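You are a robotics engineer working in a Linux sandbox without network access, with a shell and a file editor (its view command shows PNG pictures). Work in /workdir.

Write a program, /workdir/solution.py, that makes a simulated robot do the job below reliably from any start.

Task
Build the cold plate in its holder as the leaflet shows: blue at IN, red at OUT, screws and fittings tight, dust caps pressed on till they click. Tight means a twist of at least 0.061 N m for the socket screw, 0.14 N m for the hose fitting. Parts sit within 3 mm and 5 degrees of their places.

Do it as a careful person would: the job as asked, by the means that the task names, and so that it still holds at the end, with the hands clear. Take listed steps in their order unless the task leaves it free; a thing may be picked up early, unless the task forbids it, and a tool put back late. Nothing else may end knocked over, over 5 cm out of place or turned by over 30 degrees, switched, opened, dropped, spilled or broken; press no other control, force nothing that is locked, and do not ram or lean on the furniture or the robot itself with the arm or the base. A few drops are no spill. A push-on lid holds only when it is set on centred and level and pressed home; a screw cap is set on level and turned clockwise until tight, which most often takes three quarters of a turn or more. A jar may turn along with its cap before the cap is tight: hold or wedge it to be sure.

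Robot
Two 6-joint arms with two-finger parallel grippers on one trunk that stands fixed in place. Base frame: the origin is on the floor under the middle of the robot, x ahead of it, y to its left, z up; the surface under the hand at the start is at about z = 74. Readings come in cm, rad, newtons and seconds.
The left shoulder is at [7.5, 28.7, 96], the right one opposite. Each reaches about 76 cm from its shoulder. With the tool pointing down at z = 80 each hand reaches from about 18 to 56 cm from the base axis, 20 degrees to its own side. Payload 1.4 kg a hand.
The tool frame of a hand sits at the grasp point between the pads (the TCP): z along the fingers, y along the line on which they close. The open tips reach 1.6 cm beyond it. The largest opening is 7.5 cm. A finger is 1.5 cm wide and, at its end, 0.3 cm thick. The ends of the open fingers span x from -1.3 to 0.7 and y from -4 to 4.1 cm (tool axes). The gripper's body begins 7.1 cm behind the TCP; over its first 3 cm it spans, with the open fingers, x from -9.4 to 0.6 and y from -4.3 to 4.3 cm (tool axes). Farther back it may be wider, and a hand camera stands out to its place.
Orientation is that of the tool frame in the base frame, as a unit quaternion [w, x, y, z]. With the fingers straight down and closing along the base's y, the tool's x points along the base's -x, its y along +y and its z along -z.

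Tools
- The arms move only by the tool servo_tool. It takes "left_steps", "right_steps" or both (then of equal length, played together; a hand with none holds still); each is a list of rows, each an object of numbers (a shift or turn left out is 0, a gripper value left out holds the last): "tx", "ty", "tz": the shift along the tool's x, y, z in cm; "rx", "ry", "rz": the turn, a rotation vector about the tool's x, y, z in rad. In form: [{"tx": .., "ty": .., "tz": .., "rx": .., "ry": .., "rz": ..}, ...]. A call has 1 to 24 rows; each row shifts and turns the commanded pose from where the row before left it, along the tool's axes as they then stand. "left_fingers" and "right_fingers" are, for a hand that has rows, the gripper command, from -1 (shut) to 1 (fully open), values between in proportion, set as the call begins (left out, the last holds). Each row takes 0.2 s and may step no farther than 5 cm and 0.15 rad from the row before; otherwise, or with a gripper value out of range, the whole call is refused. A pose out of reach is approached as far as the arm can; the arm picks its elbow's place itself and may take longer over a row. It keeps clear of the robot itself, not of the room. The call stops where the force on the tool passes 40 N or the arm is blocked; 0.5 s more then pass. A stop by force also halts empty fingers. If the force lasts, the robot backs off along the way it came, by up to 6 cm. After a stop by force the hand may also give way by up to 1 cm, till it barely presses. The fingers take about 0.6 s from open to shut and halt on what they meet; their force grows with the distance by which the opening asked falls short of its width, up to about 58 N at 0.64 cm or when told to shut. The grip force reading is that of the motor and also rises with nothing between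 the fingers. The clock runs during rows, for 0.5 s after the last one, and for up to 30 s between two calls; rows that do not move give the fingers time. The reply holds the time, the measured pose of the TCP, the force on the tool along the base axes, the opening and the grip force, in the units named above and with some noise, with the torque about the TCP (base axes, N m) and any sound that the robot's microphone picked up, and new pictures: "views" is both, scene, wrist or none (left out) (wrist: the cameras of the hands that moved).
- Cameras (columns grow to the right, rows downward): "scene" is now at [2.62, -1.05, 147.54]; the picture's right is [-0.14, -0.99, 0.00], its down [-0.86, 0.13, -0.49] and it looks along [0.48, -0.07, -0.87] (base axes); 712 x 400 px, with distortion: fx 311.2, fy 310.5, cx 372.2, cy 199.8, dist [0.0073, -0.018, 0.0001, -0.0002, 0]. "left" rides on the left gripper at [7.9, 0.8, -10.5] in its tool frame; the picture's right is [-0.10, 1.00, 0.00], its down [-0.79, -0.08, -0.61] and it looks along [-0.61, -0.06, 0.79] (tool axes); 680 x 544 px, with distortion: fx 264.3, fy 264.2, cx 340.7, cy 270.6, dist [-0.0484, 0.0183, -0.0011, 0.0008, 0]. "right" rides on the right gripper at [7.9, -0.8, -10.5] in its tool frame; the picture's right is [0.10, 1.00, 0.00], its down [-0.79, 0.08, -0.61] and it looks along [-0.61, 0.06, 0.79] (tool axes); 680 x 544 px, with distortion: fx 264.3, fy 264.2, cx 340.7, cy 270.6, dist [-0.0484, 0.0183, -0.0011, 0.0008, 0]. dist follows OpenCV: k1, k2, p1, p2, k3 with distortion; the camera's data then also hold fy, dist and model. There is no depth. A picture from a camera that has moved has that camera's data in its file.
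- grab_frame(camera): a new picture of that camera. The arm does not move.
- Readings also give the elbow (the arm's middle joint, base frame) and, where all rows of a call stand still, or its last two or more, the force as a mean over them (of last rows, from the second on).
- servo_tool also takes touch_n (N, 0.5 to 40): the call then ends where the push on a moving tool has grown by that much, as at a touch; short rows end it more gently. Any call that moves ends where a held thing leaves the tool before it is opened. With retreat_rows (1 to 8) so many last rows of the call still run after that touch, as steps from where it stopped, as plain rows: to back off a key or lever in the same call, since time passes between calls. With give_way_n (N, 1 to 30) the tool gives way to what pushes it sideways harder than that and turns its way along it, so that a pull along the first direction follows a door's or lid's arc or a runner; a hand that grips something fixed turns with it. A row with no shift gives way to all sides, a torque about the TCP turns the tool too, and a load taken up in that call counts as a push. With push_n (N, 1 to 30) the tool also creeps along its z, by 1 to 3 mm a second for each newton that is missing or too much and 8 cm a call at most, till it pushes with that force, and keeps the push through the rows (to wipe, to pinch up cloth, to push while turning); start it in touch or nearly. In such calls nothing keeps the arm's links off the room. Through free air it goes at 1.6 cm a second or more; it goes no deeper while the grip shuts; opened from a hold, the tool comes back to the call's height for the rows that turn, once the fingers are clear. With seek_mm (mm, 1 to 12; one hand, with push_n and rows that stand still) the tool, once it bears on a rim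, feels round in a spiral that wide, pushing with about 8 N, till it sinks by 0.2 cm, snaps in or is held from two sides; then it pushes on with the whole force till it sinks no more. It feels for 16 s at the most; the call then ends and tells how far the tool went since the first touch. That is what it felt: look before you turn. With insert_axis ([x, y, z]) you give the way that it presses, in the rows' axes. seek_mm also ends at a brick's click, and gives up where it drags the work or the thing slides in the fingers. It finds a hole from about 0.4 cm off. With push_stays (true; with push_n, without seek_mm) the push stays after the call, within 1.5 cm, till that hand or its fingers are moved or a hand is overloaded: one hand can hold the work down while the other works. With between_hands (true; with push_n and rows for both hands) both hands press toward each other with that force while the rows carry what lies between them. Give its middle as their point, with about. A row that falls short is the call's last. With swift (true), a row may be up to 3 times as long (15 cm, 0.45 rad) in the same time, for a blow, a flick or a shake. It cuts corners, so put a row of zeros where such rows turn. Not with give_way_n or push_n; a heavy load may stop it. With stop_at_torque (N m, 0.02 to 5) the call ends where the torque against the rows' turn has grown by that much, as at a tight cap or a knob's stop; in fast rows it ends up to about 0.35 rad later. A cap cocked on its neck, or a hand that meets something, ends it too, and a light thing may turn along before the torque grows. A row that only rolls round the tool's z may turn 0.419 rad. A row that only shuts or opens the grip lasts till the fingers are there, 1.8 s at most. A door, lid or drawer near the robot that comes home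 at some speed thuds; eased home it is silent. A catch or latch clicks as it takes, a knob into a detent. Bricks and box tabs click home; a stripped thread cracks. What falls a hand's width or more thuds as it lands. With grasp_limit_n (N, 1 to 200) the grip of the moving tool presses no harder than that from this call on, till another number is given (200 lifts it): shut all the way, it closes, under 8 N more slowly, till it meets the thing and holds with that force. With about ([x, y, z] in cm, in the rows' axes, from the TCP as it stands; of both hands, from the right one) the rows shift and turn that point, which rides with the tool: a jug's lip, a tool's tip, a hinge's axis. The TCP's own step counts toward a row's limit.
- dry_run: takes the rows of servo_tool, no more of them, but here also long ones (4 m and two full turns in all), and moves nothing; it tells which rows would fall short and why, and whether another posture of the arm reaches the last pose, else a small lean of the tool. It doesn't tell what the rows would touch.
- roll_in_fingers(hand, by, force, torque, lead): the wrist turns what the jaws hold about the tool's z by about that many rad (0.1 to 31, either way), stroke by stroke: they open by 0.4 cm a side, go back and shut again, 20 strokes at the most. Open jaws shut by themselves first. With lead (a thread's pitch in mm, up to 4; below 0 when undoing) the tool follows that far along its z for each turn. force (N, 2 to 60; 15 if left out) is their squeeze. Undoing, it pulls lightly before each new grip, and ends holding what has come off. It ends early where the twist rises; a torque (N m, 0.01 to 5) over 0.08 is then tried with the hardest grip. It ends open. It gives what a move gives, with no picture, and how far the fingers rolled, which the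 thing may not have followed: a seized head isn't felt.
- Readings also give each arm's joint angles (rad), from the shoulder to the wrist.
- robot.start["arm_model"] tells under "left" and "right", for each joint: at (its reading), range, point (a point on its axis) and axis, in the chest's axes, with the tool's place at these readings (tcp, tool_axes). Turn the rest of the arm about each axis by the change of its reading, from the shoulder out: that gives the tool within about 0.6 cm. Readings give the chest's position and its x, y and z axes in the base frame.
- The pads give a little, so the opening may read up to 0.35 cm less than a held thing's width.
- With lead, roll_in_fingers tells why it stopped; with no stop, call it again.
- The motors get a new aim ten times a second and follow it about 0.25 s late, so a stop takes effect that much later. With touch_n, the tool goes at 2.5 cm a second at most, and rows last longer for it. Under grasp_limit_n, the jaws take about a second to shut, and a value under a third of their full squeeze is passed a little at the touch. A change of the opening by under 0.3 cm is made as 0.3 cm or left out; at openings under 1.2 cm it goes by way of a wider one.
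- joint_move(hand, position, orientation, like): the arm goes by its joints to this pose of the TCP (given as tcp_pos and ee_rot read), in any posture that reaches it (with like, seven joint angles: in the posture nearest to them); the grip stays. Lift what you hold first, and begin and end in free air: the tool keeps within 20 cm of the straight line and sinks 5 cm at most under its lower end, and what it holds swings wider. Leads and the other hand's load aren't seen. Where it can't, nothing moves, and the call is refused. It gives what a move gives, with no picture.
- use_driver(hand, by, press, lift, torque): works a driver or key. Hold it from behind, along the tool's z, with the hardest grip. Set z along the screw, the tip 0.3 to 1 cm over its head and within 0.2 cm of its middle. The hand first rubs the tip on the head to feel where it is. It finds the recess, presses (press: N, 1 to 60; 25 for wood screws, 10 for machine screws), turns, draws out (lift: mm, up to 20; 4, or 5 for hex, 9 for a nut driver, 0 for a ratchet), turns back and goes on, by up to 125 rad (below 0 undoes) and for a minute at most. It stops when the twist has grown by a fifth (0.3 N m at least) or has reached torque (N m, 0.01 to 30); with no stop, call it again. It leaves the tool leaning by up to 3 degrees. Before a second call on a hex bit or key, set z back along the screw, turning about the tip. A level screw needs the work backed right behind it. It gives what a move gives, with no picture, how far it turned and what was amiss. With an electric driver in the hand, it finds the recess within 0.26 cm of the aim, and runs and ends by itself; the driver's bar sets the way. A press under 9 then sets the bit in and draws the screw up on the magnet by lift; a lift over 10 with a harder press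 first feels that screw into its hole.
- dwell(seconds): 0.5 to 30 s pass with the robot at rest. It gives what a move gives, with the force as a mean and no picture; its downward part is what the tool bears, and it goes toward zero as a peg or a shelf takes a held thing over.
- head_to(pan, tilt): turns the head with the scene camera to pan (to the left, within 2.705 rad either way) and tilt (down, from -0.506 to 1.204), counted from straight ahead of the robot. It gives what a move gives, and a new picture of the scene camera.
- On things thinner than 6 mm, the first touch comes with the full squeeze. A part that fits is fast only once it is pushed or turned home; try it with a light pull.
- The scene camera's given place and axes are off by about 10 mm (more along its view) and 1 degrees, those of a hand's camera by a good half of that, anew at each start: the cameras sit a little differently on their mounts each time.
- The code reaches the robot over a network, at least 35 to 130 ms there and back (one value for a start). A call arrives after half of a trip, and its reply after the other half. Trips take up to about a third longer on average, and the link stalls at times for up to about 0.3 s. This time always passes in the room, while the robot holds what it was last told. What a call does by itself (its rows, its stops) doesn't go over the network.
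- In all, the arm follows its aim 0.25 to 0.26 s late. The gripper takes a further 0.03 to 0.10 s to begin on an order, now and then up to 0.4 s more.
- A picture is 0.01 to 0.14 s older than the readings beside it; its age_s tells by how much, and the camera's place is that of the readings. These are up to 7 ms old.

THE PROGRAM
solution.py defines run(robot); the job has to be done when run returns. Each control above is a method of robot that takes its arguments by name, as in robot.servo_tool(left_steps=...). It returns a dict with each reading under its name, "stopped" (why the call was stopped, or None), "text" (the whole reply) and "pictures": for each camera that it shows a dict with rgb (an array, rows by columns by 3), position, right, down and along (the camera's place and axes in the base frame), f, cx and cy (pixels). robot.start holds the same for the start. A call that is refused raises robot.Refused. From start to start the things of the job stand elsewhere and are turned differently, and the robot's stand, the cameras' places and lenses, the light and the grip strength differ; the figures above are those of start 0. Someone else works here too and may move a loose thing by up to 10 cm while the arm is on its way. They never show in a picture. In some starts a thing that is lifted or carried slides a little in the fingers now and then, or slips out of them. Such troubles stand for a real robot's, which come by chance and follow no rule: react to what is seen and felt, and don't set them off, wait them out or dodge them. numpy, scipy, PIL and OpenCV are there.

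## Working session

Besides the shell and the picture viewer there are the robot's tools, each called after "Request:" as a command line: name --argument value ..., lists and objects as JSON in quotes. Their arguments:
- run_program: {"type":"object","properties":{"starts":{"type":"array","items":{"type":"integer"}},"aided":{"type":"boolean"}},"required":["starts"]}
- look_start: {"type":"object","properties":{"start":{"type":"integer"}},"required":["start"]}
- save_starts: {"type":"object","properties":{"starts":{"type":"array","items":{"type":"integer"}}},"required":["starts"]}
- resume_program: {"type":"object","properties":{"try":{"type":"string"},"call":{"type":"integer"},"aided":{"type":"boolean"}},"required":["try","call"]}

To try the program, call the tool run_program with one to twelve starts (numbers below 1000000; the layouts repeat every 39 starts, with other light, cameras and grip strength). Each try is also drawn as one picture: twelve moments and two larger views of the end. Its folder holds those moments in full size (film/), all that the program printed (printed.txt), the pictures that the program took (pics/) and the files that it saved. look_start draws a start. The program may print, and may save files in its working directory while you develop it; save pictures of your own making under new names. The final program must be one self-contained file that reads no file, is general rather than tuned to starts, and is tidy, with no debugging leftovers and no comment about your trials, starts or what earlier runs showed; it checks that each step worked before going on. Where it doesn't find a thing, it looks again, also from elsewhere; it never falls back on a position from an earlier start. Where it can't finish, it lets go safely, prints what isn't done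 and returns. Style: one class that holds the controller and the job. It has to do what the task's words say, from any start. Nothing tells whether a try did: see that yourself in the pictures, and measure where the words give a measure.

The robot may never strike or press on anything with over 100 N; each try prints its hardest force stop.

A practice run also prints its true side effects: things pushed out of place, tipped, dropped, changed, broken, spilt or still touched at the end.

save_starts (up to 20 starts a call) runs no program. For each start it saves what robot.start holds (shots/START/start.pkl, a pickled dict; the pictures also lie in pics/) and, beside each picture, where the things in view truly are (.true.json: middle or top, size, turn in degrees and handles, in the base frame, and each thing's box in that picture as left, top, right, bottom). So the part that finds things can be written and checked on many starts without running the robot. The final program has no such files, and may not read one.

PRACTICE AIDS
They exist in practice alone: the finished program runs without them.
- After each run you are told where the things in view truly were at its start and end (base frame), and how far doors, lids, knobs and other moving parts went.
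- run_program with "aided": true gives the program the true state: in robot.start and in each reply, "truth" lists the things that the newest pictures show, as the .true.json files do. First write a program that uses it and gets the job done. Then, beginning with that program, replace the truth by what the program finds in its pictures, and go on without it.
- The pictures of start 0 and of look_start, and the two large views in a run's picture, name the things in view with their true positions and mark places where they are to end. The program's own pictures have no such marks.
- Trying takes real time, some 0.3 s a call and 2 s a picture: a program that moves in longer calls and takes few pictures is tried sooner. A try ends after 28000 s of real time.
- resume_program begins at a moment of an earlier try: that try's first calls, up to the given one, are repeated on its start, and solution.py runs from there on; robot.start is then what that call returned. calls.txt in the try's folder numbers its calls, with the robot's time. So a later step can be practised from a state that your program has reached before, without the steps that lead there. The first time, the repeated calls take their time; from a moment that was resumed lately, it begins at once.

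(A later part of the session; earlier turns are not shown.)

```bash
cd /workdir && cat src/30_parts.py src/40_motion.py
```

```text
# ----------------------------------------------------------------------------------------------
# The things on the bench. Each has its origin in the middle of its underside and z up when fitted.
# ----------------------------------------------------------------------------------------------

PLATE = (5.6, 2.8)
HOLDER_HEIGHT, BASE_HEIGHT, GASKET_HEIGHT, MANIFOLD_HEIGHT, FIN_HEIGHT = 0.8, 0.75, 0.2, 1.6, 1.25
POCKET_DEPTH, PIN_HEIGHT, SCREW_DEPTH, FITTING_DEPTH, CAP_SEAT = 0.25, 1.0, 1.85, 0.05, 1.5
SCREW_HOLES = ((4.8, 2.0), (-4.8, -2.0), (4.8, -2.0), (-4.8, 2.0))
RACKS = (((-5, -18), (1.7, 4.25), 1.15), ((-13, -18), (1.3, 5.8), 1.65))
PORTS = {"blue": -2.4, "red": 2.4}
TINTS = {"blue": BLUE, "red": RED}
HUES = {"blue": (200, 250), "red": (340, 370)}
PARTS = {"gasket": 1, "manifold": 1, "base": 1, "fin": 2, "blue fitting": 1, "red fitting": 1, "blue cap": 1, "red cap": 1,
         "screw": 4}


def finger_outline(opening):
    lines = (((0.57, 0.285, 1.4), (0.57, 0.726, -1.1), EY), ((0.57, 0.861, -1.5), (0.57, 2.197, -4.7), EY),
             ((-0.585, 0.008, 1.4), (-1.77, 0.012, 0.1), -EY), ((-1.77, 0.012, 0.1), (-3.12, 0.1, -1.4), -EY),
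             ((-3.12, 0.1, -1.4), (-4.73, 0.218, -3.1), -EY), ((0.5, 0.05, 1.55), (0.5, 0.25, 1.55), EZ))
    return np.vstack([line_edge((a + EY * opening / 2) * mirror, (b + EY * opening / 2) * mirror, out * mirror, DARK, 0.08, 0)
                      for a, b, out in lines for mirror in ((1, 1, 1), (1, -1, 1))])


def gripper_hulls(opening):
    """Convex pieces of the gripper, as corner points in the tool frame."""
    cuts = ((1.55, -0.6, 0, 0.28), (0.1, -1.8, 0, 0.52), (-1.4, -3.15, 0.1, 0.85), (-3.1, -4.8, 0.2, 1.55),
            (-5, -9.4, 0.2, 2.4), (-7.1, -9.4, 0, 3))
    hulls = [[(x, s * (opening / 2 + y), z) for z, back, inner, outer in pair for x in (back, 0.57) for y in (inner, outer)]
             for pair in itertools.pairwise(cuts) for s in (1, -1)]
    return hulls + [list(itertools.product((-9.4, 0.6), (-5, 5), (-6.3, -10)))]


def on_finger(x, z):
    """Tells for places in the tool frame if they lie within a finger's profile."""
    return (z < 1.7) & (x < 0.7) & (x > 0.85 * z - 2.1)


def holder_outline(eye):
    top = HOLDER_HEIGHT
    edges = [patch_edge((0, 0, top - 0.14), (5.23, 8.22), YELLOW), patch_edge((-4.31, 2.4, top), (0.615, 1.4), BLUE),
             patch_edge((-4.31, -2.4, top), (0.615, 1.4), RED)]
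    return np.vstack(edges + [ring_edge((x, y, top + 0.18), 0.125, DARK, 8) for x in (4.5, -4.5) for y in (7.5, -7.5)])


def bench_outline(eye):
    """The holder together with the dark racks beside it, which still show where glare washes the holder out."""
    edges = [holder_outline(eye)]
    for centre, (x, y), height in RACKS:
        for n, a, b in list(sides((x, y)))[:2]:
            lift = np.r_[centre, height * ((eye[:2] - centre) @ n[:2] < x)]
            edges.append(line_edge(a + lift, b + lift, n, DARK, 0.15))
    return np.vstack(edges)


def leaflet_outline(eye):
    """The board leans back from the front edge of its foot; the foot's other edges show from behind."""
    board = np.array([(-9.65, 21, 0), (-9.65, -21, 0), (4.4, -21, 26.3), (4.4, 21, 26.3)])
    edges = [line_edge(a, b, unit(a + b - 2 * board.mean(0)), BRIGHT if eye[0] < 0 else ANY, 1)
             for a, b in zip(board, np.roll(board, -1, 0))]
    foot = [line_edge(a, b, n, BRIGHT, 1) for n, a, b in sides((9.65, 21)) if n[0] >= 0]
    return np.vstack(edges if eye[0] < 0 else edges[1:] + foot)


def hole_edges(height, radius, tint):
    return [ring_edge((x, y, height), radius, tint, 12) for x, y in SCREW_HOLES]


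def base_outline(eye):
    edges = [patch_edge(BASE_HEIGHT * EZ, PLATE, ANY)] + hole_edges(BASE_HEIGHT, 0.21, DARK)
    for x, (n, a, b) in itertools.product((2.1, -2.1), sides((1.62, 1.32))):
        centre = np.array([x, 0, BASE_HEIGHT])
        if unit(eye - centre) @ n < -0.4:
            edges.append(line_edge(a + centre, b + centre, n, DARK))
    return np.vstack(edges)


def fin_outline(eye):
    edges = [patch_edge(FIN_HEIGHT * EZ, (1.6, 1.3), ANY, 0.12)]
    for n, a, b in sides((1.6, 1.3)):
        if (eye - a) @ n > 0:
            edges.append(line_edge(a + 0.03 * EZ, b + 0.03 * EZ, n, ANY))
            for corner, out in ((a, a - b), (b, b - a)):
                if (eye - corner) @ out < 0:
                    edges.append(line_edge(corner, corner + FIN_HEIGHT * EZ, unit(corner), ANY))
    return np.vstack(edges)


def gasket_outline(eye):
    """Where an outer wall of the gasket shows, the green ends at that wall's foot."""
    hollow = np.negative(GREEN)
    outer = patch_edge(GASKET_HEIGHT * EZ, PLATE, GREEN)
    outer[np.sum((eye - outer[:, :3]) * outer[:, 6:9], 1) > 0, 2] = 0.03
    holes = hole_edges(GASKET_HEIGHT, 0.26, hollow) + [ring_edge((x, 0, GASKET_HEIGHT), 0.21, hollow, 12) for x in (4.9, -4.9)]
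    return np.vstack(holes + [outer, patch_edge(GASKET_HEIGHT * EZ, (3.95, 1.46), hollow)])


def manifold_outline(eye):
    top = MANIFOLD_HEIGHT
    edges = hole_edges(top, 0.25, DARK) + [ring_edge((x, 0, top), 0.19, DARK, 12) for x in (4.9, -4.9)]
    edges += [line_edge(a + top * EZ, b + top * EZ, n, ANY if (eye - a) @ n > 0 else DARK) for n, a, b in sides(PLATE)]
    for colour, x in PORTS.items():
        edges += [ring_edge((x, 0, top + 0.02), 1.52, TINTS[colour], 24), ring_edge((x, 0, top), 0.65, DARK),
                  ring_edge((x, 0, top + 0.02), 1.11, np.negative(TINTS[colour]), 24)]
    return np.vstack(edges)


def brightness(view, T, points):
    return sample(view.image, project(view, apply(T, points))).max(1)


def screw_telltale(view, T):
    """From -1 to 1, how well the picture bears out the way round that a screw lies: its head shines."""
    head, tip = (np.percentile(brightness(view, T, box_hulls([block((0.3, 0.3), z + 0.4, foot=z)], 0)[0]), 90) for z in (2.25, 0.1))
    return np.clip(3 * (head - tip) / (head + tip + 0.05), -1, 1)


def cap_telltale(view, T):
    """From -1 to 1, how well the picture bears out the way round that a cap lies: its mouth is dark."""
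    facing = unit(apply(inverse(T), view.T[:3, 3]) - EZ)[2]
    inner, rim = (np.median(brightness(view, T, ring_edge(2 * EZ * (facing > 0), r, ANY)[:, :3])) for r in (0.2, 0.56))
    return np.clip(8 * (inner / (rim + 0.01) - 0.8), -1, 1) * np.clip(2.5 * facing, -1, 1) ** 3


def fitting_telltale(tint, view, T):
    """From -1 to 1, how well the picture bears out the way that a fitting lies: its knurl is coloured all over."""
    thread, knurl, barb = SHAPES["blue fitting"].boxes
    points = box_hulls([knurl], -0.1)[0] * (0.8, 0.8, 1)
    points = points[~obstructed(apply(inverse(T), view.T[:3, 3]), points, [thread, barb])]
    colours = sample(view.image, project(view, apply(T, points)))
    return max(5 * np.mean(np.clip(4 * colours @ tint / (colours.max(1) + 0.1), 0, 1)) - 4.5, -1)


def block(half, height, centre=(0, 0), foot=0.0):
    return pose((*centre, (foot + height) / 2)), (*half, (height - foot) / 2)


def box_hulls(boxes, margin):
    lattice = np.array(list(itertools.product((1, 0.5, 0, -0.5, -1), repeat=3)))
    return [apply(frame, lattice * np.add(half, margin)) for frame, half in boxes]


HANDLING = {"telltale": None, "slants": (), "weight": 0, "drop": 0, "within": 0.06, "circles": (), "snug": False, "press": 0}


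def flat_shape(outline, half, height, *extras, **handling):
    return SimpleNamespace(outline=outline, half=half, height=height, profile=None, boxes=[block(half, height), *extras],
                           **{**HANDLING, "ways": 2, **handling})


def turned_shape(*profile, marks=(), **handling):
    """Marks are rings that show from the top, each a height, a radius and a colour direction."""
    height = profile[-1][2]

    def outline(eye):
        rings = [ring_edge(z * EZ, radius, tint, 20) for z, radius, tint in marks if unit(eye - height * EZ)[2] > 0.5]
        return np.vstack([turned_outline(profile, eye)] + rings)
    rims = np.vstack([ring_edge(z * EZ, radius, ANY, 16)[:, :3] for row in profile for z, radius in (row[:2], row[2:4])])
    return SimpleNamespace(outline=outline, height=height, profile=profile, half=(max(row[1] for row in profile),) * 2, rims=rims,
                           boxes=[block((0.9 * max(r0, r1),) * 2, z1, foot=z0) for z0, r0, z1, r1, _ in profile],
                           **{**HANDLING, "ways": 24, **handling})


# Handling: the weight and the squeeze (N); how high the fingertips are on the standing part; where along its axis they
# take the lying part, the best place first; its tilt and its middle's height at rest on its side, and where it
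# leans on something (slants).
# Mounting, as heights over the seat: where it is lined up (gate), where it is let go (drop) and how far
# off it may be seen to end (slack). Where it sticks it is worked in by circles of a radius and a force each.
# A snug one has to land right in its pocket instead. A push fit is pressed home with a force (press).
SHAPES = {
    "holder": flat_shape(holder_outline, (5.2, 8.2), HOLDER_HEIGHT,
                         *(block((0.55, 0.6), HOLDER_HEIGHT + 0.55, (x, y)) for x in (2.65, -2.65) for y in (5.4, -5.4))),
    "bench": flat_shape(bench_outline, (5.2, 8.2), HOLDER_HEIGHT),
    "leaflet": SimpleNamespace(outline=leaflet_outline, half=(9.65, 21), height=0, profile=None, telltale=None, boxes=[
        block((9.65, 21), 0.3), (pose((-2.6, 0, 13.2), rot(0.49 * EY)), (0.8, 21.5, 15.5)),
        (pose((1.6, 0, 8), rot(-0.4 * EY)), (4.5, 15, 13))]),
    "base": flat_shape(base_outline, PLATE, BASE_HEIGHT,
                       *(block((0.2, 0.2), BASE_HEIGHT + PIN_HEIGHT, (x, 0)) for x in (4.9, -4.9)),
                       hues=(10, 44), weight=4, squeeze=50, tips=0.08, gate=0.75, slack=0.35, circles=((0.2, 2), (0.4, 2))),
    "fin": flat_shape(fin_outline, (1.6, 1.3), FIN_HEIGHT, hues=(10, 44), squeeze=25, tips=0.42, gate=0.7, within=0.15,
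                      slack=0.15, snug=True, press=22),
    "gasket": flat_shape(gasket_outline, PLATE, GASKET_HEIGHT, hues=(100, 160), squeeze=6, tips=-0.3,
                         gate=1.15, drop=0.45, slack=0.35, circles=((0.1, 1), (0.2, 2))),
    "manifold": flat_shape(manifold_outline, PLATE, MANIFOLD_HEIGHT, hues=(200, 370), weight=1, squeeze=40, tips=0.3,
                           ways=1, gate=1.0, slack=0.5, circles=((0.2, 2), (0.4, 2))),
    "screw": turned_shape((0, 0.17, 0.1, 0.25, ANY), (0.1, 0.25, 2.2, 0.25, ANY), (2.2, 0.425, 2.7, 0.425, ANY),
                          marks=((2.7, 0.41, BRIGHT), (2.7, 0.22, DARK)), hues=None, telltale=screw_telltale, squeeze=30,
                          tips=1.95, waists=(2.45, 1.4, 0.6), rest=1.49, side_height=0.33, gate=2.22, drop=1.25, slack=0.4),
    **{f"{colour} fitting": turned_shape((0, 0.62, 0.45, 0.62, ANY), (0.45, 1.09, 1.5, 1.09, tint), (1.5, 0.45, 3.2, 0.45, ANY),
                                         hues=HUES[colour], telltale=functools.partial(fitting_telltale, tint),
                                         squeeze=30, tips=1.9, waists=(2.75, 1.0),
                                         rest=math.pi / 2, side_height=1.09, slants=((1.97, 1.0), (1.2, 1.4), (0.8, 1.5)),
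                                         gate=0.45, drop=-0.1, slack=0.25, circles=((0.2, 1),))
       for colour, tint in TINTS.items()},
    **{f"{colour} cap": turned_shape((0, 0.7, 1.85, 0.7, tint), (1.85, 0.7, 2.0, 0.55, tint),
                                     marks=((1.85, 0.7, ANY), (2.0, 0.55, ANY)),
                                     hues=HUES[colour], telltale=cap_telltale, squeeze=15, tips=0.9, waists=(1.45,),
                                     rest=math.pi / 2, side_height=0.7, gate=1.95, drop=0.5, slack=0.15,
                                     circles=((0.1, 2), (0.2, 3), (0.3, 4)), press=30)
       for colour, tint in TINTS.items()},
}

# Threads: the twist that counts as tight (N m), the turns and the way down to there (cm), the width that the
# fingers turn it by, and how high over the manifold their tips stay.
THREADS = {"screw": SimpleNamespace(torque=0.061, turns=4.0, way=0.34, width=0.85, tips=0.1),
           **{f"{colour} fitting": SimpleNamespace(torque=0.14, turns=3.0, way=0.4, width=2.15, tips=0.25) for colour in TINTS}}

# What is bolted to the bench round the holder: the gasket's stand, two racks and the driver in its block.
FIXTURES = [block((3.3, 0.45), 1.7, (-12, y)) for y in (15, 21)] + [
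    box for centre, (x, y), height in (((-12, 18), (1.6, 4.5), 1.2), *RACKS, ((-3.5, -32), (1.9, 1.9), 13.6))
    for box in (block((x, y), height, centre), block((x, y + 1.3), 0.2, centre))]
RACK_HOLES = [(-13, -18 + y) for y in (-4.5, -1.5, 1.5, 4.5)] + [(-5, -16), (-5, -20)]
GASKET_STAND, BENCH_STEP = 1.7, 0.25
BENCH = np.stack(np.meshgrid(np.arange(-21, 24, BENCH_STEP), np.arange(-44, 52, BENCH_STEP), 0), -1)[:, :, 0]
# Of these things only some pieces have colours like a part's.
COLOURED = {"holder": [block((0.6, 3.8), 0.9, (-4.3, 0))], "fixtures": FIXTURES[-2:], "screw": [],
            "leaflet": SHAPES["leaflet"].boxes[1:2]}


def make_thing(kind, T, boxes=None):
    """A thing on the bench, sure once its pose is measured from near; the mark makes it equal to itself alone."""
    shape = SHAPES.get(kind)
    return SimpleNamespace(mark=object(), kind=kind, T=T, shape=shape, boxes=boxes or shape.boxes, fitted=False, sure=False,
                           tries=0, unseen=0, turned=0.0, twists=[0.05])


def middle(thing):
    return apply(thing.T, EZ * thing.shape.height / 2)


def body(thing):
    """Points all through a thing."""
    return apply(thing.T, np.vstack(box_hulls(thing.boxes, 0)))


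def standing(thing):
    return thing.T[2, 2] > 0.9


def misfit(thing, seat):
    """How far a part is beside its seat and how far over it, at its worst corner or along its axis."""
    shape = thing.shape
    points = np.outer((0.25, 0.6), EZ * shape.height) if shape.profile else corners(shape.half)
    gaps = apply(thing.T, points) - apply(seat, points)
    return norm(gaps[:, :2]).max(), gaps[:, 2].max()


def lying(centre, heading, tilt, height):
    """The pose of a turned part round that centre, its top tipped by tilt toward the heading."""
    return pose(centre, rot(EZ * heading) @ rot(EY * tilt)) @ pose(-EZ * height / 2)


def girth(shape, z):
    return 2 * next(radius for _, radius, top, _, _ in shape.profile if top > z)


def fouls(shape, hold, width):
    """Tells if the fingers, closing to that width, meet a wider section of a turned part."""
    x, y, z = apply(inverse(hold), shape.rims).T
    return np.any((np.abs(y) > width / 2 + 0.08) & on_finger(x, z))


def grip_pose(point, tip_height, heading, lean, aside=0.0, frame=np.eye(4)):
    """The tool pose with the fingers' lowest corner at that height and, over the point, the pads' middle or a place aside of it."""
    R = attitude(heading, lean)
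    pinch = R @ (np.clip(np.clip(0.6 * lean, -0.45, 0.35) + aside, -0.5, 0.45), 0, 1.25)
    drop = 1.55 * math.cos(lean) + 0.58 * abs(math.sin(lean))
< truncated lines 268-352 >
...1000.0])
FRICTION_BAND = np.array([0.0075, 0.014, 0.009, 0.008, 0.007, 0.006])
SWING_PLAY = 0.0025
STROKE_STEP = 0.135


class Assembler:
    """Moves the arms, finds the parts and builds the cold plate."""

    def __init__(self, robot):
        self.robot = robot
        self.now = dict(robot.start)
        self.things, self.nudged = [], []
        self.holder = self.workpiece = None
        self.clicked = False
        self.to_do = ["base", "fins", "gasket", "manifold", "screws", "fittings", "dust caps"]
        self.arms = {hand: SimpleNamespace(
            aim=self.motors(hand), swing=self.motors(hand)[0], way=np.ones(6), sag=np.zeros(6), band=FRICTION_BAND.copy(),
            errors=ERROR_MEAN.copy(), sightings=[], drift=np.eye(4), held=None, grip=None, grasp=None, tried=[])
            for hand in HANDS}

    # ---- readings ----------------------------------------------------------------------------

    def call(self, control, **arguments):
        reply = getattr(self.robot, control)(**arguments)
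        self.now.update(reply)
        self.clicked = self.clicked or any(sound in str(reply.get("heard")) for sound in ("snap", "click"))
        return reply

    def motors(self, hand):
        """The motors' angles, made to agree with the tool position, which is read more finely."""
        T = pose(self.now[hand + "_tcp_pos"], Rotation.from_quat(np.roll(self.now[hand + "_ee_rot"], -1)).as_matrix())
        q = np.delete(self.now[hand + "_joint angles"], 2)
        J = jacobian(hand, q) * np.array([[100], [100], [100], [1000], [1000], [1000]])
        miss = offset(forward(hand, q), T) * (100, 100, 100, 1000, 1000, 1000)
        return q + np.linalg.solve(J.T @ J + 1e6 * np.eye(6), J.T @ miss)

    def joints(self, hand):
        """The joint angles; the first joint follows its motor only once its play is taken up."""
        arm, q = self.arms[hand], self.motors(hand)
        q[0] = arm.swing = np.clip(arm.swing, q[0] - SWING_PLAY, q[0] + SWING_PLAY)
        return q

    def tool(self, hand, q=None):
        arm = self.arms[hand]
        return arm.drift @ true_tool(hand, self.joints(hand) if q is None else q, arm.errors)[0]

    def opening(self, hand):
        return self.now[hand + "_grip_width"]

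    def solve(self, hand, T):
        """The joint readings at which the true tool stands at T."""
        arm = self.arms[hand]
        T = inverse(arm.drift) @ T
        q = joints_for(hand, T) - arm.errors[:6]
        for _ in range(2):
            slopes = true_tool(hand, np.clip(q, JOINT_LOW, JOINT_HIGH), arm.errors)[1]
            q = joints_for(hand, nudged(T, -slopes[:, 6:] @ arm.errors[6:])) - arm.errors[:6]
        return q

    # ---- motion ------------------------------------------------------------------------------

    def drive(self, hand, aims, pace=3.0, **options):
        """Sends the commanded joint angles through the aims, by pace cm a row at most."""
        arm, path = self.arms[hand], [self.arms[hand].aim]
        for aim in aims:
            probes = [forward(hand, q) for q in np.linspace(path[-1], aim, 7)]
            steps = 6 * np.array([offset(A, B) for A, B in itertools.pairwise(probes)])
            count = int(max(norm(steps[:, :3]).max() / pace, norm(steps[:, 3:]).max() / 0.144)) + 1
            path += list(np.linspace(path[-1], aim, count + 1)[1:])
        for first in range(0, len(path) - 1, 24):
            part = path[first:first + 25]
            steps = [inverse(forward(hand, a)) @ forward(hand, b) for a, b in itertools.pairwise(part)]
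            rows = [dict(zip(("tx", "ty", "tz", "rx", "ry", "rz"), offset(np.eye(4), D).tolist())) for D in steps]
            reply = self.call("servo_tool", **{hand + "_steps": rows}, **options)
            arm.aim = part[-1]
            if reply["stopped"]:
                arm.aim = self.joints(hand)
                break
        if arm.held and ("left the tool" in str(reply["stopped"]) or self.opening(hand) < 0.3 * arm.grip.width):
            raise RuntimeError(f"the {self.let_go(hand).kind} has slipped out of the fingers")
        return reply

    def reset_aim(self, hand):
        """Makes the commanded pose the present one, for the robot alters it unannounced where a row falls short."""
        self.arms[hand].aim, self.arms[hand].sag = self.motors(hand), np.zeros(6)
        with contextlib.suppress(self.robot.Refused):
            self.call("joint_move", hand=hand, position=self.now[hand + "_tcp_pos"], orientation=self.now[hand + "_ee_rot"],
                      like=self.now[hand + "_joint angles"])

    def droop(self, hand, q):
        """How far the soft joints give under the weight of the held part."""
        held = self.arms[hand].held
        return (held.shape.weight if held else 0) * jacobian(hand, q)[2] / STIFFNESS

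    def move(self, hand, path, pace=3.0, push=None, **options):
        """Takes the joints along a path, leading each by the lag that its friction is known to cause.

        With push (N) the tool is in touch with something, and the soft joints are wound up to press down so hard.
        """
        arm, aims = self.arms[hand], []
        last, aim, moved = self.joints(hand), arm.aim, np.zeros(6, bool)
        for q in path:
            turning = (q - last) * arm.way < -0.0008
            moving = turning | ((q - last) * arm.way > 0.0003) | (push is not None)
            arm.swing = last[0] if turning[0] else arm.swing
            arm.way = np.where(turning, -arm.way, arm.way)
            aim = np.where(moving, q + arm.sag + self.droop(hand, q) + arm.band * arm.way, aim)
            last, moved = np.where(moving, q, last), moved | moving
            aims.append(np.clip(aim - (push or 0) * jacobian(hand, q)[2] / STIFFNESS, JOINT_LOW - 0.05, JOINT_HIGH + 0.05))
        reply = self.drive(hand, aims, pace, **options)
        if push is None and not reply["stopped"]:
            short = np.clip(last - self.joints(hand), -0.03, 0.03) * moved
            arm.sag = np.clip(arm.sag + 0.5 * short, -0.05, 0.05)
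            arm.band = np.clip(arm.band + 0.1 * short * arm.way, 0.6 * FRICTION_BAND, 1.3 * FRICTION_BAND)
        return reply

    def slide(self, hand, T, pace=1.5, **options):
        """Moves the tool to T in a straight line."""
        start = self.tool(hand)
        step = offset(start, T)
        count = int(max(norm(step[:3]) / (0.8 * pace), norm(step[3:]) / 0.11)) + 1
        path = [self.solve(hand, nudged(start, step * k / count)) for k in range(1, count + 1)]
        return self.move(hand, path, max(pace, 3.0), **options)

    def descent(self, hand, T):
        """The joint path of a short stroke down to T, which every joint begins from the same side each time."""
        path = [self.solve(hand, shifted(T, height * EZ)) for height in (0.6, 0.3, 0)]
        return [path[0] - 0.005 * np.where(np.abs(path[2] - path[0]) > 0.0006, np.sign(path[2] - path[0]), 1)] + path

    def settle(self, hand, T, within=0.06, point=(0.0, 0.0, 0.0), span=3.0):
        """Comes down to T again and again, until a point of the tool lands within so many cm of its place.

        A turn about the vertical counts with the lever span.
        """
        path = self.descent(hand, T)
        for attempt in range(10):
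            if attempt % 3 == 0 and np.abs(self.arms[hand].sag).max() > 0.035:
                self.reset_aim(hand)
            self.move(hand, path)
            miss = offset(self.tool(hand) @ pose(point), T @ pose(point))
            if norm(miss * (1, 1, 0.3, 1, 1, span)) < within * (1 + 0.1 * attempt):
                return True
            if attempt > 3 and norm(miss[:3]) > 0.8:
                raise RuntimeError(f"the {hand} hand is held off its aim")
        return False

    def sink(self, hand, depth):
        """Goes on straight down from where the tool has come to rest, leaving the friction of its joints as it is."""
        arm, T = self.arms[hand], self.tool(hand)
        lead = arm.aim - self.solve(hand, T)
        self.drive(hand, [self.solve(hand, shifted(T, -d * EZ)) + lead for d in np.linspace(0, depth, int(depth / 0.2) + 2)[1:]])

    def set_fingers(self, hand, opening, force=200, width=0.0):
        """Opens the fingers so wide, or shuts them with a limited force on a width, and gives the opening reached."""
        order = {hand + "_fingers": float(np.clip(opening / 3.75 - 1, -1, 1)), "grasp_limit_n": force}
        for _ in range(4):
            before = self.opening(hand)
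            self.drive(hand, [self.arms[hand].aim] * 2, **order)
            if min(abs(self.opening(hand) - before), abs(self.opening(hand) - opening - width) - 0.15) < 0.04:
                break
        return self.opening(hand)

    # ---- keeping clear -----------------------------------------------------------------------

    def balls(self, hand, q, T, opening):
        arm = self.arms[hand]
        local = hand_balls(hand, opening)
        return np.vstack([np.c_[apply(T, local[:, :3]), local[:, 3]],
                          arm_balls(hand, q + arm.errors[:6]) + np.r_[arm.errors[6:9], 0]])

    def surroundings(self, hand, close=False, without=None, alone=False, sunk=0.0):
        """What a hand has to keep off. In close work its fingers may come near the plates; alone, the other arm is away.

        If the other hand holds a part, it needs room to let that down. Fingertips may bear on an assembly that counts as sunk.
        """
        gone = [arm.held for arm in self.arms.values()] + [without]
        boxes = [(shifted(thing.T @ frame, -sunk * thing.fitted * EZ), half, close and thing.fitted and not thing.shape.profile)
                 for thing in self.things if thing not in gone for frame, half in thing.boxes]
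        boxes += [(shifted(frame, self.arms[hand].errors[6:9]), half, False) for frame, half in ROBOT_BOXES]
        frames, halves, spared = map(np.array, zip(*boxes))
        other = OTHER[hand]
        balls = self.balls(other, self.joints(other), self.tool(other), self.opening(other))
        if self.arms[other].held:
            balls = np.vstack([balls, balls[FINGER_BALLS:] - (0, 0, 2.5, 0)])
        return SimpleNamespace(frames=frames, halves=halves, spared=spared, balls=balls[:0] if alone else balls)

    def clearance(self, hand, T, opening, around, q=None):
        """The least gap (cm) round the hand with the tool at T; below zero where the arm cannot stand so."""
        q = self.solve(hand, T) if q is None else q
        if joint_room(q) < 0:
            return joint_room(q) - 10
        balls = self.balls(hand, q, T, opening)
        gaps = box_gaps(balls, around.frames, around.halves)
        gaps[around.spared, :FINGER_BALLS] = np.inf
        between = norm(balls[:, None, :3] - around.balls[:, :3]) - balls[:, 3:] - around.balls[:, 3]
        return min(gaps.min(), between.min(initial=99) - 2.5, (balls[TIP_BALLS:, 2] - balls[TIP_BALLS:, 3]).min() - TABLE)

    def risk(self, hand, path, opening, around):
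        """By how much hand and load fall short of a safe margin along the joint path; near its ends less will do."""
        arm = self.arms[hand]

        def gap(q):
            T = self.tool(hand, q)
            least = self.clearance(hand, T, opening, around, np.clip(q, JOINT_LOW, JOINT_HIGH))
            if not arm.held:
                return least
            load = apply(T @ arm.grasp, np.vstack(box_hulls(arm.held.boxes, 0)))
            return min(least, load[:, 2].min() - TABLE, box_gaps(np.c_[load, np.zeros(len(load))], around.frames, around.halves).min())
        probes = np.vstack([np.linspace(a, b, int(np.abs(b - a).max() / 0.05) + 2) for a, b in itertools.pairwise(path)])
        gaps, way = np.array([gap(q) for q in probes]), np.r_[0, np.cumsum(norm(np.diff(probes, axis=0)))]
        margins = np.minimum(gaps[0] + 6 * way, gaps[-1] + 6 * (way[-1] - way)) - 0.2
        return np.max(np.minimum(margins, 4) - gaps) if gaps.min() > min(margins.min(), 0.1) else np.inf

    def raised(self, hand, T, height):
        """Joints for a pose over T at that height, drawn toward the shoulder where the reach is short."""
        inward = unit((6 - T[0, 3], 30 * SIDE[hand] - T[1, 3], 0))
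        lift = max(height - T[2, 3], 0)
        options = [self.solve(hand, shifted(T, lift * (EZ + k * inward))) for k in (0, 0.25, -0.25, 0.5)]
        return np.clip(max(options, key=lambda q: min(joint_room(q), 0)), JOINT_LOW, JOINT_HIGH)

    def route(self, hand, T, opening):
        """A joint path to T and its risk: over the top of everything but no higher than need be, backing off first if it has to."""
        self.arms[hand].drift = np.eye(4)
        start, here, goal, around = self.joints(hand), self.tool(hand), self.solve(hand, T), self.surroundings(hand)
        exits = [here] + [shifted(here, 8 * way) for way in (-here[:3, 2], SIDE[hand] * EY + 0.3 * EZ, 0.3 * EZ - EX)]
        best, least = None, np.inf
        for first in exits if joint_room(goal) > -0.08 else ():
            up, down = [] if first is here else [self.raised(hand, first, 0)], [goal]
            for height in TABLE + np.array([6, 9, 13, 18, 24, 30]):
                up += [self.raised(hand, first, height)] * bool(first[2, 3] < height - 0.5)
                down += [self.raised(hand, T, height)] * bool(T[2, 3] < height - 0.5)
                risk = self.risk(hand, [start] + up + down[::-1], opening, around)
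                if risk < least - 0.3:
                    best, least = up + down[::-1], risk
                if least <= 0.3:
                    return best, least
        return best, least

    def travel(self, hand, T, opening=None):
        """Takes the tool to T by the safest route, the more slowly the less room there is."""
        arm, options = self.arms[hand], {hand + "_fingers": min(opening / 3.75 - 1, 1.0)} if opening else {}
        for _ in range(2):
            path, risk = self.route(hand, T, opening or self.opening(hand))
            if not path or self.move(hand, path, 2.0 if risk > 1 else 3.0 if arm.held else 4.0, **options)["stopped"]:
                break
            if np.abs(arm.aim - self.droop(hand, arm.aim) - self.motors(hand)).max() > 0.05:
                self.reset_aim(hand)
            if norm(offset(self.tool(hand), self.tool(hand, path[-1])) * (1, 1, 1, 10, 10, 10)) < 2.5:
                return
        raise RuntimeError(f"the {hand} arm has no free way to {T[:3, 3].round(1)}")

    def park(self, hand):
        """Takes a hand out to its side; where the other one bars the way, that goes first."""
        places = {h: pose((22, 45 * SIDE[h], 102), attitude(0.7 * SIDE[h], 0.35)) for h in HANDS}
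        if norm(offset(self.tool(hand), places[hand])) > 4:
            if not self.route(hand, places[hand], self.opening(hand))[0]:
                self.travel(OTHER[hand], places[OTHER[hand]])
            self.travel(hand, places[hand])

    def bearing(self, hand, point):
        return math.atan2(point[1] - 30 * SIDE[hand], point[0] - 6)
```

```bash
cd /workdir && sed -n 262,347p src/30_parts.py; sed -n 1,8p src/40_motion.py; cat src/50_sight.py
```

```text
def grip_pose(point, tip_height, heading, lean, aside=0.0, frame=np.eye(4)):
    """The tool pose with the fingers' lowest corner at that height and, over the point, the pads' middle or a place aside of it."""
    R = attitude(heading, lean)
    pinch = R @ (np.clip(np.clip(0.6 * lean, -0.45, 0.35) + aside, -0.5, 0.45), 0, 1.25)
    drop = 1.55 * math.cos(lean) + 0.58 * abs(math.sin(lean))
    return frame @ pose((point[0] - pinch[0], point[1] - pinch[1], tip_height + drop), R)


def grip_ways(thing):
    """The ways to take a thing as it lies; the jaws square a skew one up. Those with a flaw will only do for laying it elsewhere."""
    T, shape, skews = thing.T, thing.shape, (0, 0.18, -0.18, 0.36, -0.36)
    level = T if shape.profile else flat(*T[:3, 3], yaw_of(T[:3, 0]))
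    cant = T @ inverse(level) if T[2, 2] < 0.997 else np.eye(4)
    if not shape.profile:
        holds = [(T[:3, 3] + shift * level[:3, k], T[2, 3] + shape.tips, yaw_of(level[:3, k]), 0, 2 * half, 2 * abs(shift))
                 for k, half in enumerate(shape.half[::-1]) if half < 3 for shift in (0, 1.1, -1.1)]
    elif standing(thing):
        point, skews = apply(T, EZ * shape.waists[0]), (0,)
        holds = [(point, point[2] + shape.tips - shape.waists[0], heading, 0, girth(shape, shape.waists[0]), 0)
                 for heading in np.arange(-1.5, 1.6, 0.3)]
    else:
        along, skews = yaw_of(T[:3, 2]), skews + (0.6, -0.6)
        floor = T[2, 3] + min(z * T[2, 2] - r * norm(T[2, :2]) for row in shape.profile for z, r in (row[:2], row[2:4]))
        holds = [(apply(T, EZ * z), along, 0, girth(shape, z), 0.2 * k) for k, z in enumerate(shape.waists)]
        holds += [(middle(thing), along + math.pi / 2, aside, shape.height, 0.6 + 3 * abs(aside)) for aside in (0, 0.5, -0.5)]
        holds = [(point, max(point[2] - depth, floor), heading, aside, width, flaw + 2 * (0.55 - depth))
                 for depth in (0.55, 0.2) for point, heading, aside, width, flaw in holds]
    return [SimpleNamespace(pose=functools.partial(grip_pose, point, tips, heading + back + skew, aside=aside, frame=cant),
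                            hold=functools.partial(grip_pose, point, tips, heading + back, aside=aside, frame=inverse(level)),
                            width=width, flaw=flaw + abs(skew) * bool(shape.profile), skew=abs(skew))
            for point, tips, heading, aside, width, flaw in holds for back in (0, math.pi) for skew in skews]


def resting_poses(thing):
    """The poses in which a thing stays put on the table, at the base frame's origin."""
    shape = thing.shape
    if not shape.profile:
        return [pose(TABLE * EZ)]
    on_side = lying((TABLE + shape.side_height) * EZ, 0, shape.rest, shape.height)
    return [on_side] if thing.kind == "screw" or not standing(thing) else [pose(TABLE * EZ), on_side]


def likely_poses(kind, spot, floor):
    """The poses, all ways round, in which a part may be found with its middle over a spot on the bench."""
    shape, (x, y) = SHAPES[kind], spot[:2]
    if not shape.profile:
        return [flat(x, y, z, turn) for z in [floor] + [TABLE + GASKET_STAND] * (kind == "gasket")
                for turn in np.arange(0, 6.28 if kind == "manifold" else 3.14, 0.131)]
    ways = [(shape.rest, shape.side_height), *shape.slants]
    return [pose((x, y, floor + 0.35))] + [lying((x, y, floor + z), turn, tilt, shape.height)
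                                           for tilt, z in ways for turn in np.arange(0, 6.28, 0.2095)]


def awkward_poses(kind, spot, floor):
    """The poses, all ways round, of a part that leans on something or has sunk into it."""
    shape = SHAPES[kind]
    tips = np.outer((1, 2, 3, 4, 5, 8), EY * math.pi / 8) if shape.profile else np.kron(np.c_[[0.15, 0.3, 0.45]], (EX, EY))
    poses = [pose(0 * EZ, rot(tip)) @ pose(-EZ * shape.height / 2) for tip in tips]
    return [flat(*spot[:2], floor - sunk - body(make_thing(kind, T))[:, 2].min(), turn) @ T
            for T in poses for sunk in (0, 0.5) for turn in np.arange(0, 6.28, 0.2095 if shape.profile else 0.131)]


def perched_poses(thing):
    """The poses in which a part may be left that is not quite in its seat: turned, tipped or raised a little."""
    if thing.shape.profile:
        return [thing.T @ pose(0.25 * EZ) @ turned_about(np.eye(4), 0.55 * thing.shape.height * EZ, rot(turn * EZ)[:, 0] * 0.14)
                for turn in np.arange(0, 6.2, 0.785)]
    tips = [(0 * EZ, rise) for rise in (0.25, 1.0)]
    tips += [(sign * axis * rise / half, min(rise, 0.5)) for axis, half in zip((EY, EX), thing.shape.half)
             for sign in (1, -1) for rise in (0.15, 0.35, 0.7, 1.15) if rise < 0.45 * half]
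    return [thing.T @ flat(0, 0, rise, turn) @ pose(0 * EZ, rot(tip)) for tip, rise in tips for turn in np.arange(-0.3, 0.31, 0.1)]


def handover(shape, seat):
    """The pose in which the fingers part with a thing that is meant for that seat."""
    return seat if shape.press else shifted(seat, shape.drop * EZ)


def squared_up(thing, grasp):
    """The pose that a thing takes in the tool frame as the jaws close on it from that one."""
    across = grasp[1, :3] * (1, 1, 0) if thing.shape.profile and abs(grasp[1, 2]) < 0.7 else np.round(grasp[1, :3])
    grasp = turned_about(grasp, PINCH, np.cross(grasp[:3, :3] @ unit(across), EY))
    return shifted(grasp, -EY * apply(grasp, EZ * thing.shape.height / 2))


# ----------------------------------------------------------------------------------------------
# The controller and the job
# ----------------------------------------------------------------------------------------------

STIFFNESS = np.array([8000.0, 8000.0, 8000.0, 4000.0, 1000.0, 1000.0])
FRICTION_BAND = np.array([0.0075, 0.014, 0.009, 0.008, 0.007, 0.006])
SWING_PLAY = 0.0025
STROKE_STEP = 0.135
    # ---- seeing ------------------------------------------------------------------------------

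    def look(self, hand):
        """A new view from a hand's camera, with the grippers masked out."""
        arm = self.arms[hand]
        view = make_view(self.call("grab_frame", camera=hand)["pictures"][hand])
        view.q, view.opening = self.joints(hand), self.opening(hand)
        self.place_view(hand, view)
        self.mask(view, self.tool(OTHER[hand]), gripper_hulls(self.opening(OTHER[hand])))
        if arm.held:
            arm.held.T = view.tool @ arm.grasp
        return view

    def place_view(self, hand, view):
        errors = self.arms[hand].errors
        view.tool = self.arms[hand].drift @ true_tool(hand, view.q, errors)[0]
        view.T = view.tool @ camera_mount(hand, errors)
        view.hidden[4:-4, 4:-4] = 0
        self.mask(view, view.tool, gripper_hulls(view.opening))

    @staticmethod
    def mask(view, T, hulls):
        for hull in hulls:
            points = apply(T, hull)
            pixels = project(view, points[(points - view.T[:3, 3]) @ view.T[:3, 2] > 1])
            if len(pixels) > 2:
                outline = cv2.convexHull(np.rint(pixels).astype(np.int32))
                cv2.fillConvexPoly(view.hidden, outline, 255)
                cv2.polylines(view.hidden, [outline], True, 255, 3)

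    def outlook(self, hand, point, heading, lean, distance):
        """The clear tool pose nearest to that heading and lean from which the camera sees the point past the fingers."""
        radial = self.bearing(hand, point)
        for share, extra in sorted(itertools.product((1, 0.7, 0.4, 0), (0, 0.15, -0.15, 0.3, -0.3, 0.5, -0.5, 0.7, -0.7)),
                                   key=lambda option: abs(option[1]) - option[0]):
            T = pose(point, attitude(radial + share * wrap(heading - radial), lean + extra)) @ pose((-2.5, 0, -distance))
            if self.solve(hand, T)[2] > 0.7 and self.clearance(hand, T, 7.5, self.surroundings(hand)) > 2.5:
                return T
        return None

    def vantage(self, hand, point, wish, distance, subject=None):
        """Takes a hand's camera to where it sees the point, along the line of sight that wish rates best; tells if it could."""
        around = self.surroundings(hand)
        boxes = [(t.T @ frame, half) for t in self.things if t is not subject for frame, half in t.boxes]
        options = itertools.product(self.bearing(hand, point) + np.arange(-1.2, 1.3, 0.3), np.arange(-0.5, 1, 0.15),
                                    ((-0.2, 0), (-0.45, 0), (-0.3, 0.55), (-0.3, -0.55)), (1, 1.2, 1.5, 1.9, 2.4))
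        sights, poses = zip(*((attitude(heading, lean) @ unit((*ray, 1)) * distance * stretch, pose(point, attitude(heading, lean)))
                              for heading, lean, ray, stretch in options))
        sights, poses = np.array(sights), np.array(poses) @ pose(-CAMERA)
        poses[:, :3, 3] -= sights
        merits = (wish(unit(sights)) - norm(sights) / distance + 0.25 * self.comfort(hand, poses)
                  - 0.06 * norm(joints_for(hand, poses) - self.joints(hand)))
        radii, barred = around.balls[:, 3] + np.where(np.arange(len(around.balls)) < FINGER_BALLS, 0.1, 0.8), []
        for k in np.argsort(-merits)[:np.isfinite(merits).sum()]:
            line = point - np.outer(np.arange(2, norm(sights[k])), unit(sights[k]))
            if (len(barred) < 8 and all(norm(offset(T, poses[k])) > 5 for T in barred)
                    and np.all(norm(line[:, None] - around.balls[:, :3]) > radii)
                    and obstructed(point - sights[k], ring_edge(point + 0.2 * EZ, 0.6, ANY, 6)[:, :3], boxes).mean() < 0.4
                    and self.clearance(hand, poses[k], 7.5, around) > 2):
                if self.route(hand, poses[k], 7.5)[0]:
                    self.travel(hand, poses[k], 7.5)
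                    return True
                barred.append(poses[k])
        return False

    def witness(self, hand, point):
        """Brings a hand's camera to see the other's load past its fingers and across its line of sight; tells if it could."""
        other, R = self.arms[OTHER[hand]], self.tool(OTHER[hand])[:3, :3]
        load = apply(other.grasp, np.vstack(box_hulls(other.held.boxes, 0))[::4])[:, None]

        def wish(rays):
            out = -rays @ R
            x, _, z = (load + out * ((other.grip.width / 2 - load[..., 1:2] * np.sign(out[:, 1:2])) / (np.abs(out[:, 1:2]) + 0.01))).T
            shown = 1 - on_finger(x, z).mean(1)
            return 1.5 * np.abs(out[:, 1]) + 4 * np.minimum(shown, 0.35) - 2 * np.maximum(rays[:, 2] + 0.5, 0)
        return self.vantage(hand, point, wish, 17, other.held)

    def calibrate(self, hand):
        """Learns where the camera and the fingers truly are, from views of the fingers and of the holder."""
        arm, centre, views = self.arms[hand], self.holder.T[:3, 3], []
        radial = self.bearing(hand, centre)
        for turn, lean, distance, aside in ((0, 0.3, 19, 0), (0.3, 0.1, 14, 12), (1.2, 0.5, 13, 0), (0.4, 0.85, 14, 0),
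                                            (-0.6, 0.8, 14, 0), (-1.2, 0.4, 13, 0), (-0.3, 0.4, 12, -6), (0, 0.5, 11, 0)):
            T = self.outlook(hand, centre + EY * aside * SIDE[hand], radial + turn * SIDE[hand], lean, distance)
            if T is not None:
                self.travel(hand, T)
                views.append(self.look(hand))
        self.calibrate_mount(hand, views)
        for view in views + views[:2]:
            self.place_view(hand, view)
            guesses = [nudged(self.holder.T, np.r_[np.zeros(5), turn]) for turn in (0, 0.05, -0.05, 0.1, -0.1)]
            guesses = [T for _, T in sweep(view, guesses, holder_outline, 5)] if len(arm.sightings) < 3 else guesses
            fits = [fit_pose([view], T, holder_outline, (2, 2, 2, 0.1, 0.1, 0.1), (14, 8, 4, 2, 2)) for T in guesses[:2]]
            fit = max(fits, key=lambda fit: fit.score, default=None)
            if fit and fit.score > 0.6 and fit.count > 120 and not any(s.q is view.q for s in arm.sightings):
                self.learn(hand, view, fit, self.holder.T)
        if len(arm.sightings) < 5:
            raise RuntimeError(f"the {hand} camera does not make out the holder")

    def calibrate_mount(self, hand, views):
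        """The fingers stay dark in every view while the background changes, so the brightest pixels outline them."""
        edges = finger_outline(views[0].opening)
        first = views[0]
        picture = dict(rgb=200 * np.sort([view.image for view in views], 0)[len(views) // 2:].mean(0),
                       f=first.f[0], fy=first.f[1], cx=first.c[0], cy=first.c[1], dist=first.dist)
        view = make_view(picture, camera_mount(hand, ERROR_MEAN))
        view.q = None
        guesses = sweep(view, [pose(view.T[:3, 2] * depth) for depth in np.arange(-1.5, 1.6, 0.3)], lambda eye: edges, 2.2)
        fits = [fit_pose([view], T, lambda eye: edges, (1, 1, 1, 0.02, 0.02, 0.02), (14, 8, 4, 2, 2)) for _, T in guesses[:4]]
        fit = max(fits, key=lambda fit: fit.score)
        if fit.score < 0.6:
            raise RuntimeError(f"the {hand} camera does not make out its fingers")
        self.learn(hand, view, fit, np.eye(4))

    def learn(self, hand, view, fit, T):
        """Adds a sighting of something that is known to stand at T, and fits the arm's errors to all sightings."""
        arm = self.arms[hand]
        arm.sightings.append(SimpleNamespace(q=view.q, relative=inverse(view.T) @ fit.T, T=T,
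                                             noise=np.linalg.inv(fit.info + 1e-3 * np.eye(6))))
        for _ in range(3):
            info = np.diag(ERROR_SPREAD ** -2.0)
            pull = info @ (ERROR_MEAN - arm.errors)
            for sighting in arm.sightings:
                tool, slopes = np.eye(4), np.zeros((6, len(ERROR_MEAN)))
                if sighting.q is not None:
                    tool, slopes = true_tool(hand, sighting.q, arm.errors)
                camera = tool @ camera_mount(hand, arm.errors)
                seen = camera @ sighting.relative
                J = lever(seen[:3, 3] - tool[:3, 3]) @ slopes
                J[:, -6:] = lever(seen[:3, 3] - camera[:3, 3]) @ np.kron(np.eye(2), tool[:3, :3])
                weighted = np.linalg.solve(sighting.noise + 1e-6 * J[:, :6] @ J[:, :6].T, J).T
                info, pull = info + weighted @ J, pull + weighted @ offset(seen, sighting.T)
            arm.errors = arm.errors + np.linalg.solve(info, pull)

    def outline(self, *things, at=None):
        """The outline of the things, in the first one's frame, less what other things hide; a lifted one shows against any colour."""
        into, pieces = inverse(things[0].T), []
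        tinted = not any(arm.held is things[0] and arm.held.shape.profile for arm in self.arms.values())
        for thing in things:
            local = inverse(thing.T if at is None else at)
            boxes = [(local @ t.T @ frame, half) for t in self.things if t is not thing for frame, half in t.boxes]
            pieces.append((thing.shape, into @ thing.T, [box for box in boxes if norm(box[0][:3, 3]) < 13]))

        def edges_from(eye):
            found = []
            for shape, T, boxes in pieces:
                local = apply(inverse(T), eye)
                edges = shape.outline(local)
                edges = edges[~obstructed(local, edges[:, :3], boxes)] if boxes else edges
                found.append(np.hstack([apply(T, edges[:, :3]), edges[:, 3:6] @ T[:3, :3].T,
                                        edges[:, 6:9] @ T[:3, :3].T, tinted * edges[:, 9:]]))
            return np.vstack(found)
        return edges_from

    def anchor(self, hand, view, point=None):
        """Puts a view right by the holder and its topmost plate, and with it the arm's place, unless it is of a point elsewhere."""
        arm, T = self.arms[hand], self.holder.T
        if point is not None and norm(point - T[:3, 3]) > 10:
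            return view
        plate = self.plates()[-1:]
        outline, spread = self.outline(self.holder, *plate), (0.1, 0.1, 0.1, 0.004, 0.004, 0.004)
        fit = fit_pose([view], T, outline, spread, (8, 4, 2, 2))
        if fit.score < 0.7:
            shifts = np.array(list(itertools.product(np.arange(-0.9, 0.91, 0.1), repeat=3)))
            guess = shifted(T, shifts[scan([view], T, outline, shifts).argmax()])
            fit = max(fit, fit_pose([view], guess, outline, np.multiply(spread, 2), (12, 8, 4, 2, 2)), key=lambda fit: fit.score)
        for thing in [self.holder] + plate:
            if thing in plate:
                fit = fit_pose([view], thing.T, self.outline(thing), (0.05, 0.05, 0.02, 0.001, 0.001, 0.005), (3, 2))
            if fit.count > 40:
                thing.unseen = 0 if fit.score > 0.45 else thing.unseen + 1
            if fit.count > 40 and not thing.unseen:
                fix = thing.T @ inverse(fit.T)
                arm.drift, view.T, view.tool = fix @ arm.drift, fix @ view.T, fix @ view.tool
        if arm.held:
            arm.held.T = view.tool @ arm.grasp
        return view

    def match(self, thing, views, guesses, radius, spread, basis=np.eye(6)):
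        """The best fit of a thing to the views, from guesses that may be so many cm off in the last view."""
        return best_fit(views, guesses, thing.shape, radius, spread, basis, lambda T: self.outline(thing, at=T))

    def find(self, thing, view):
        """Refines where a loose thing lies; tells if it is still there."""
        fit = self.match(thing, [view], [thing.T], 0.4, (0.12, 0.12, 0.12, 0.01, 0.01, 0.05))
        if fit.score > 0.4:
            thing.T = fit.T
        return fit.score > 0.4

    def check_grasp(self, hand, *views, doubt=0.06):
        """Measures how the held part sits in the fingers, and gives the fit's score; the last view is the hand's own.

        It can slide and turn only in the plane of the pads, and counts as slid if that betters the score by more than doubt.
        One view tells little about depth, so it changes the grasp only where the part has plainly slid.
        """
        arm, tool = self.arms[hand], views[-1].tool
        pinch, outline = apply(tool, PINCH), self.outline(arm.held)
        basis = lever(arm.held.T[:3, 3] - pinch) @ np.kron(np.eye(2), tool[:3, :3])
        loose = (0.2, 0.05, 0.2, 0.03, 0.1, 0.02)
        fit = fit_pose(views, arm.held.T, outline, loose if len(views) > 1 else (0.02, 0.02, 0.02, 0.01, 0.015, 0.01),
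                       (4, 3, 2, 2), basis)
        if fit.score < (0.7 if len(views) > 1 else 0.45):
            steps = np.arange(-0.72, 0.73, 0.06)
            shifts, slides = np.array(list(itertools.product(steps, [0], steps))) @ tool[:3, :3].T, []
            for turn in np.arange(-0.48, 0.49, 0.04):
                T = turned_about(arm.held.T, pinch, tool[:3, 1] * turn)
                merits = scan(views, T, arm.held.shape.outline, shifts) - 0.1 * (norm(shifts) + abs(turn))
                slides.append((merits.max(), shifted(T, shifts[merits.argmax()])))
            for _, T in sorted(slides, key=lambda slide: -slide[0])[:3]:
                slid = fit_pose(views, T, outline, loose, (3, 2, 2), basis)
                fit = slid if slid.score > fit.score + doubt + 0.1 * (len(views) < 2) else fit
        if fit.score > 0.35:
            arm.held.T, arm.grasp = fit.T, inverse(tool) @ fit.T
        return fit.score
```

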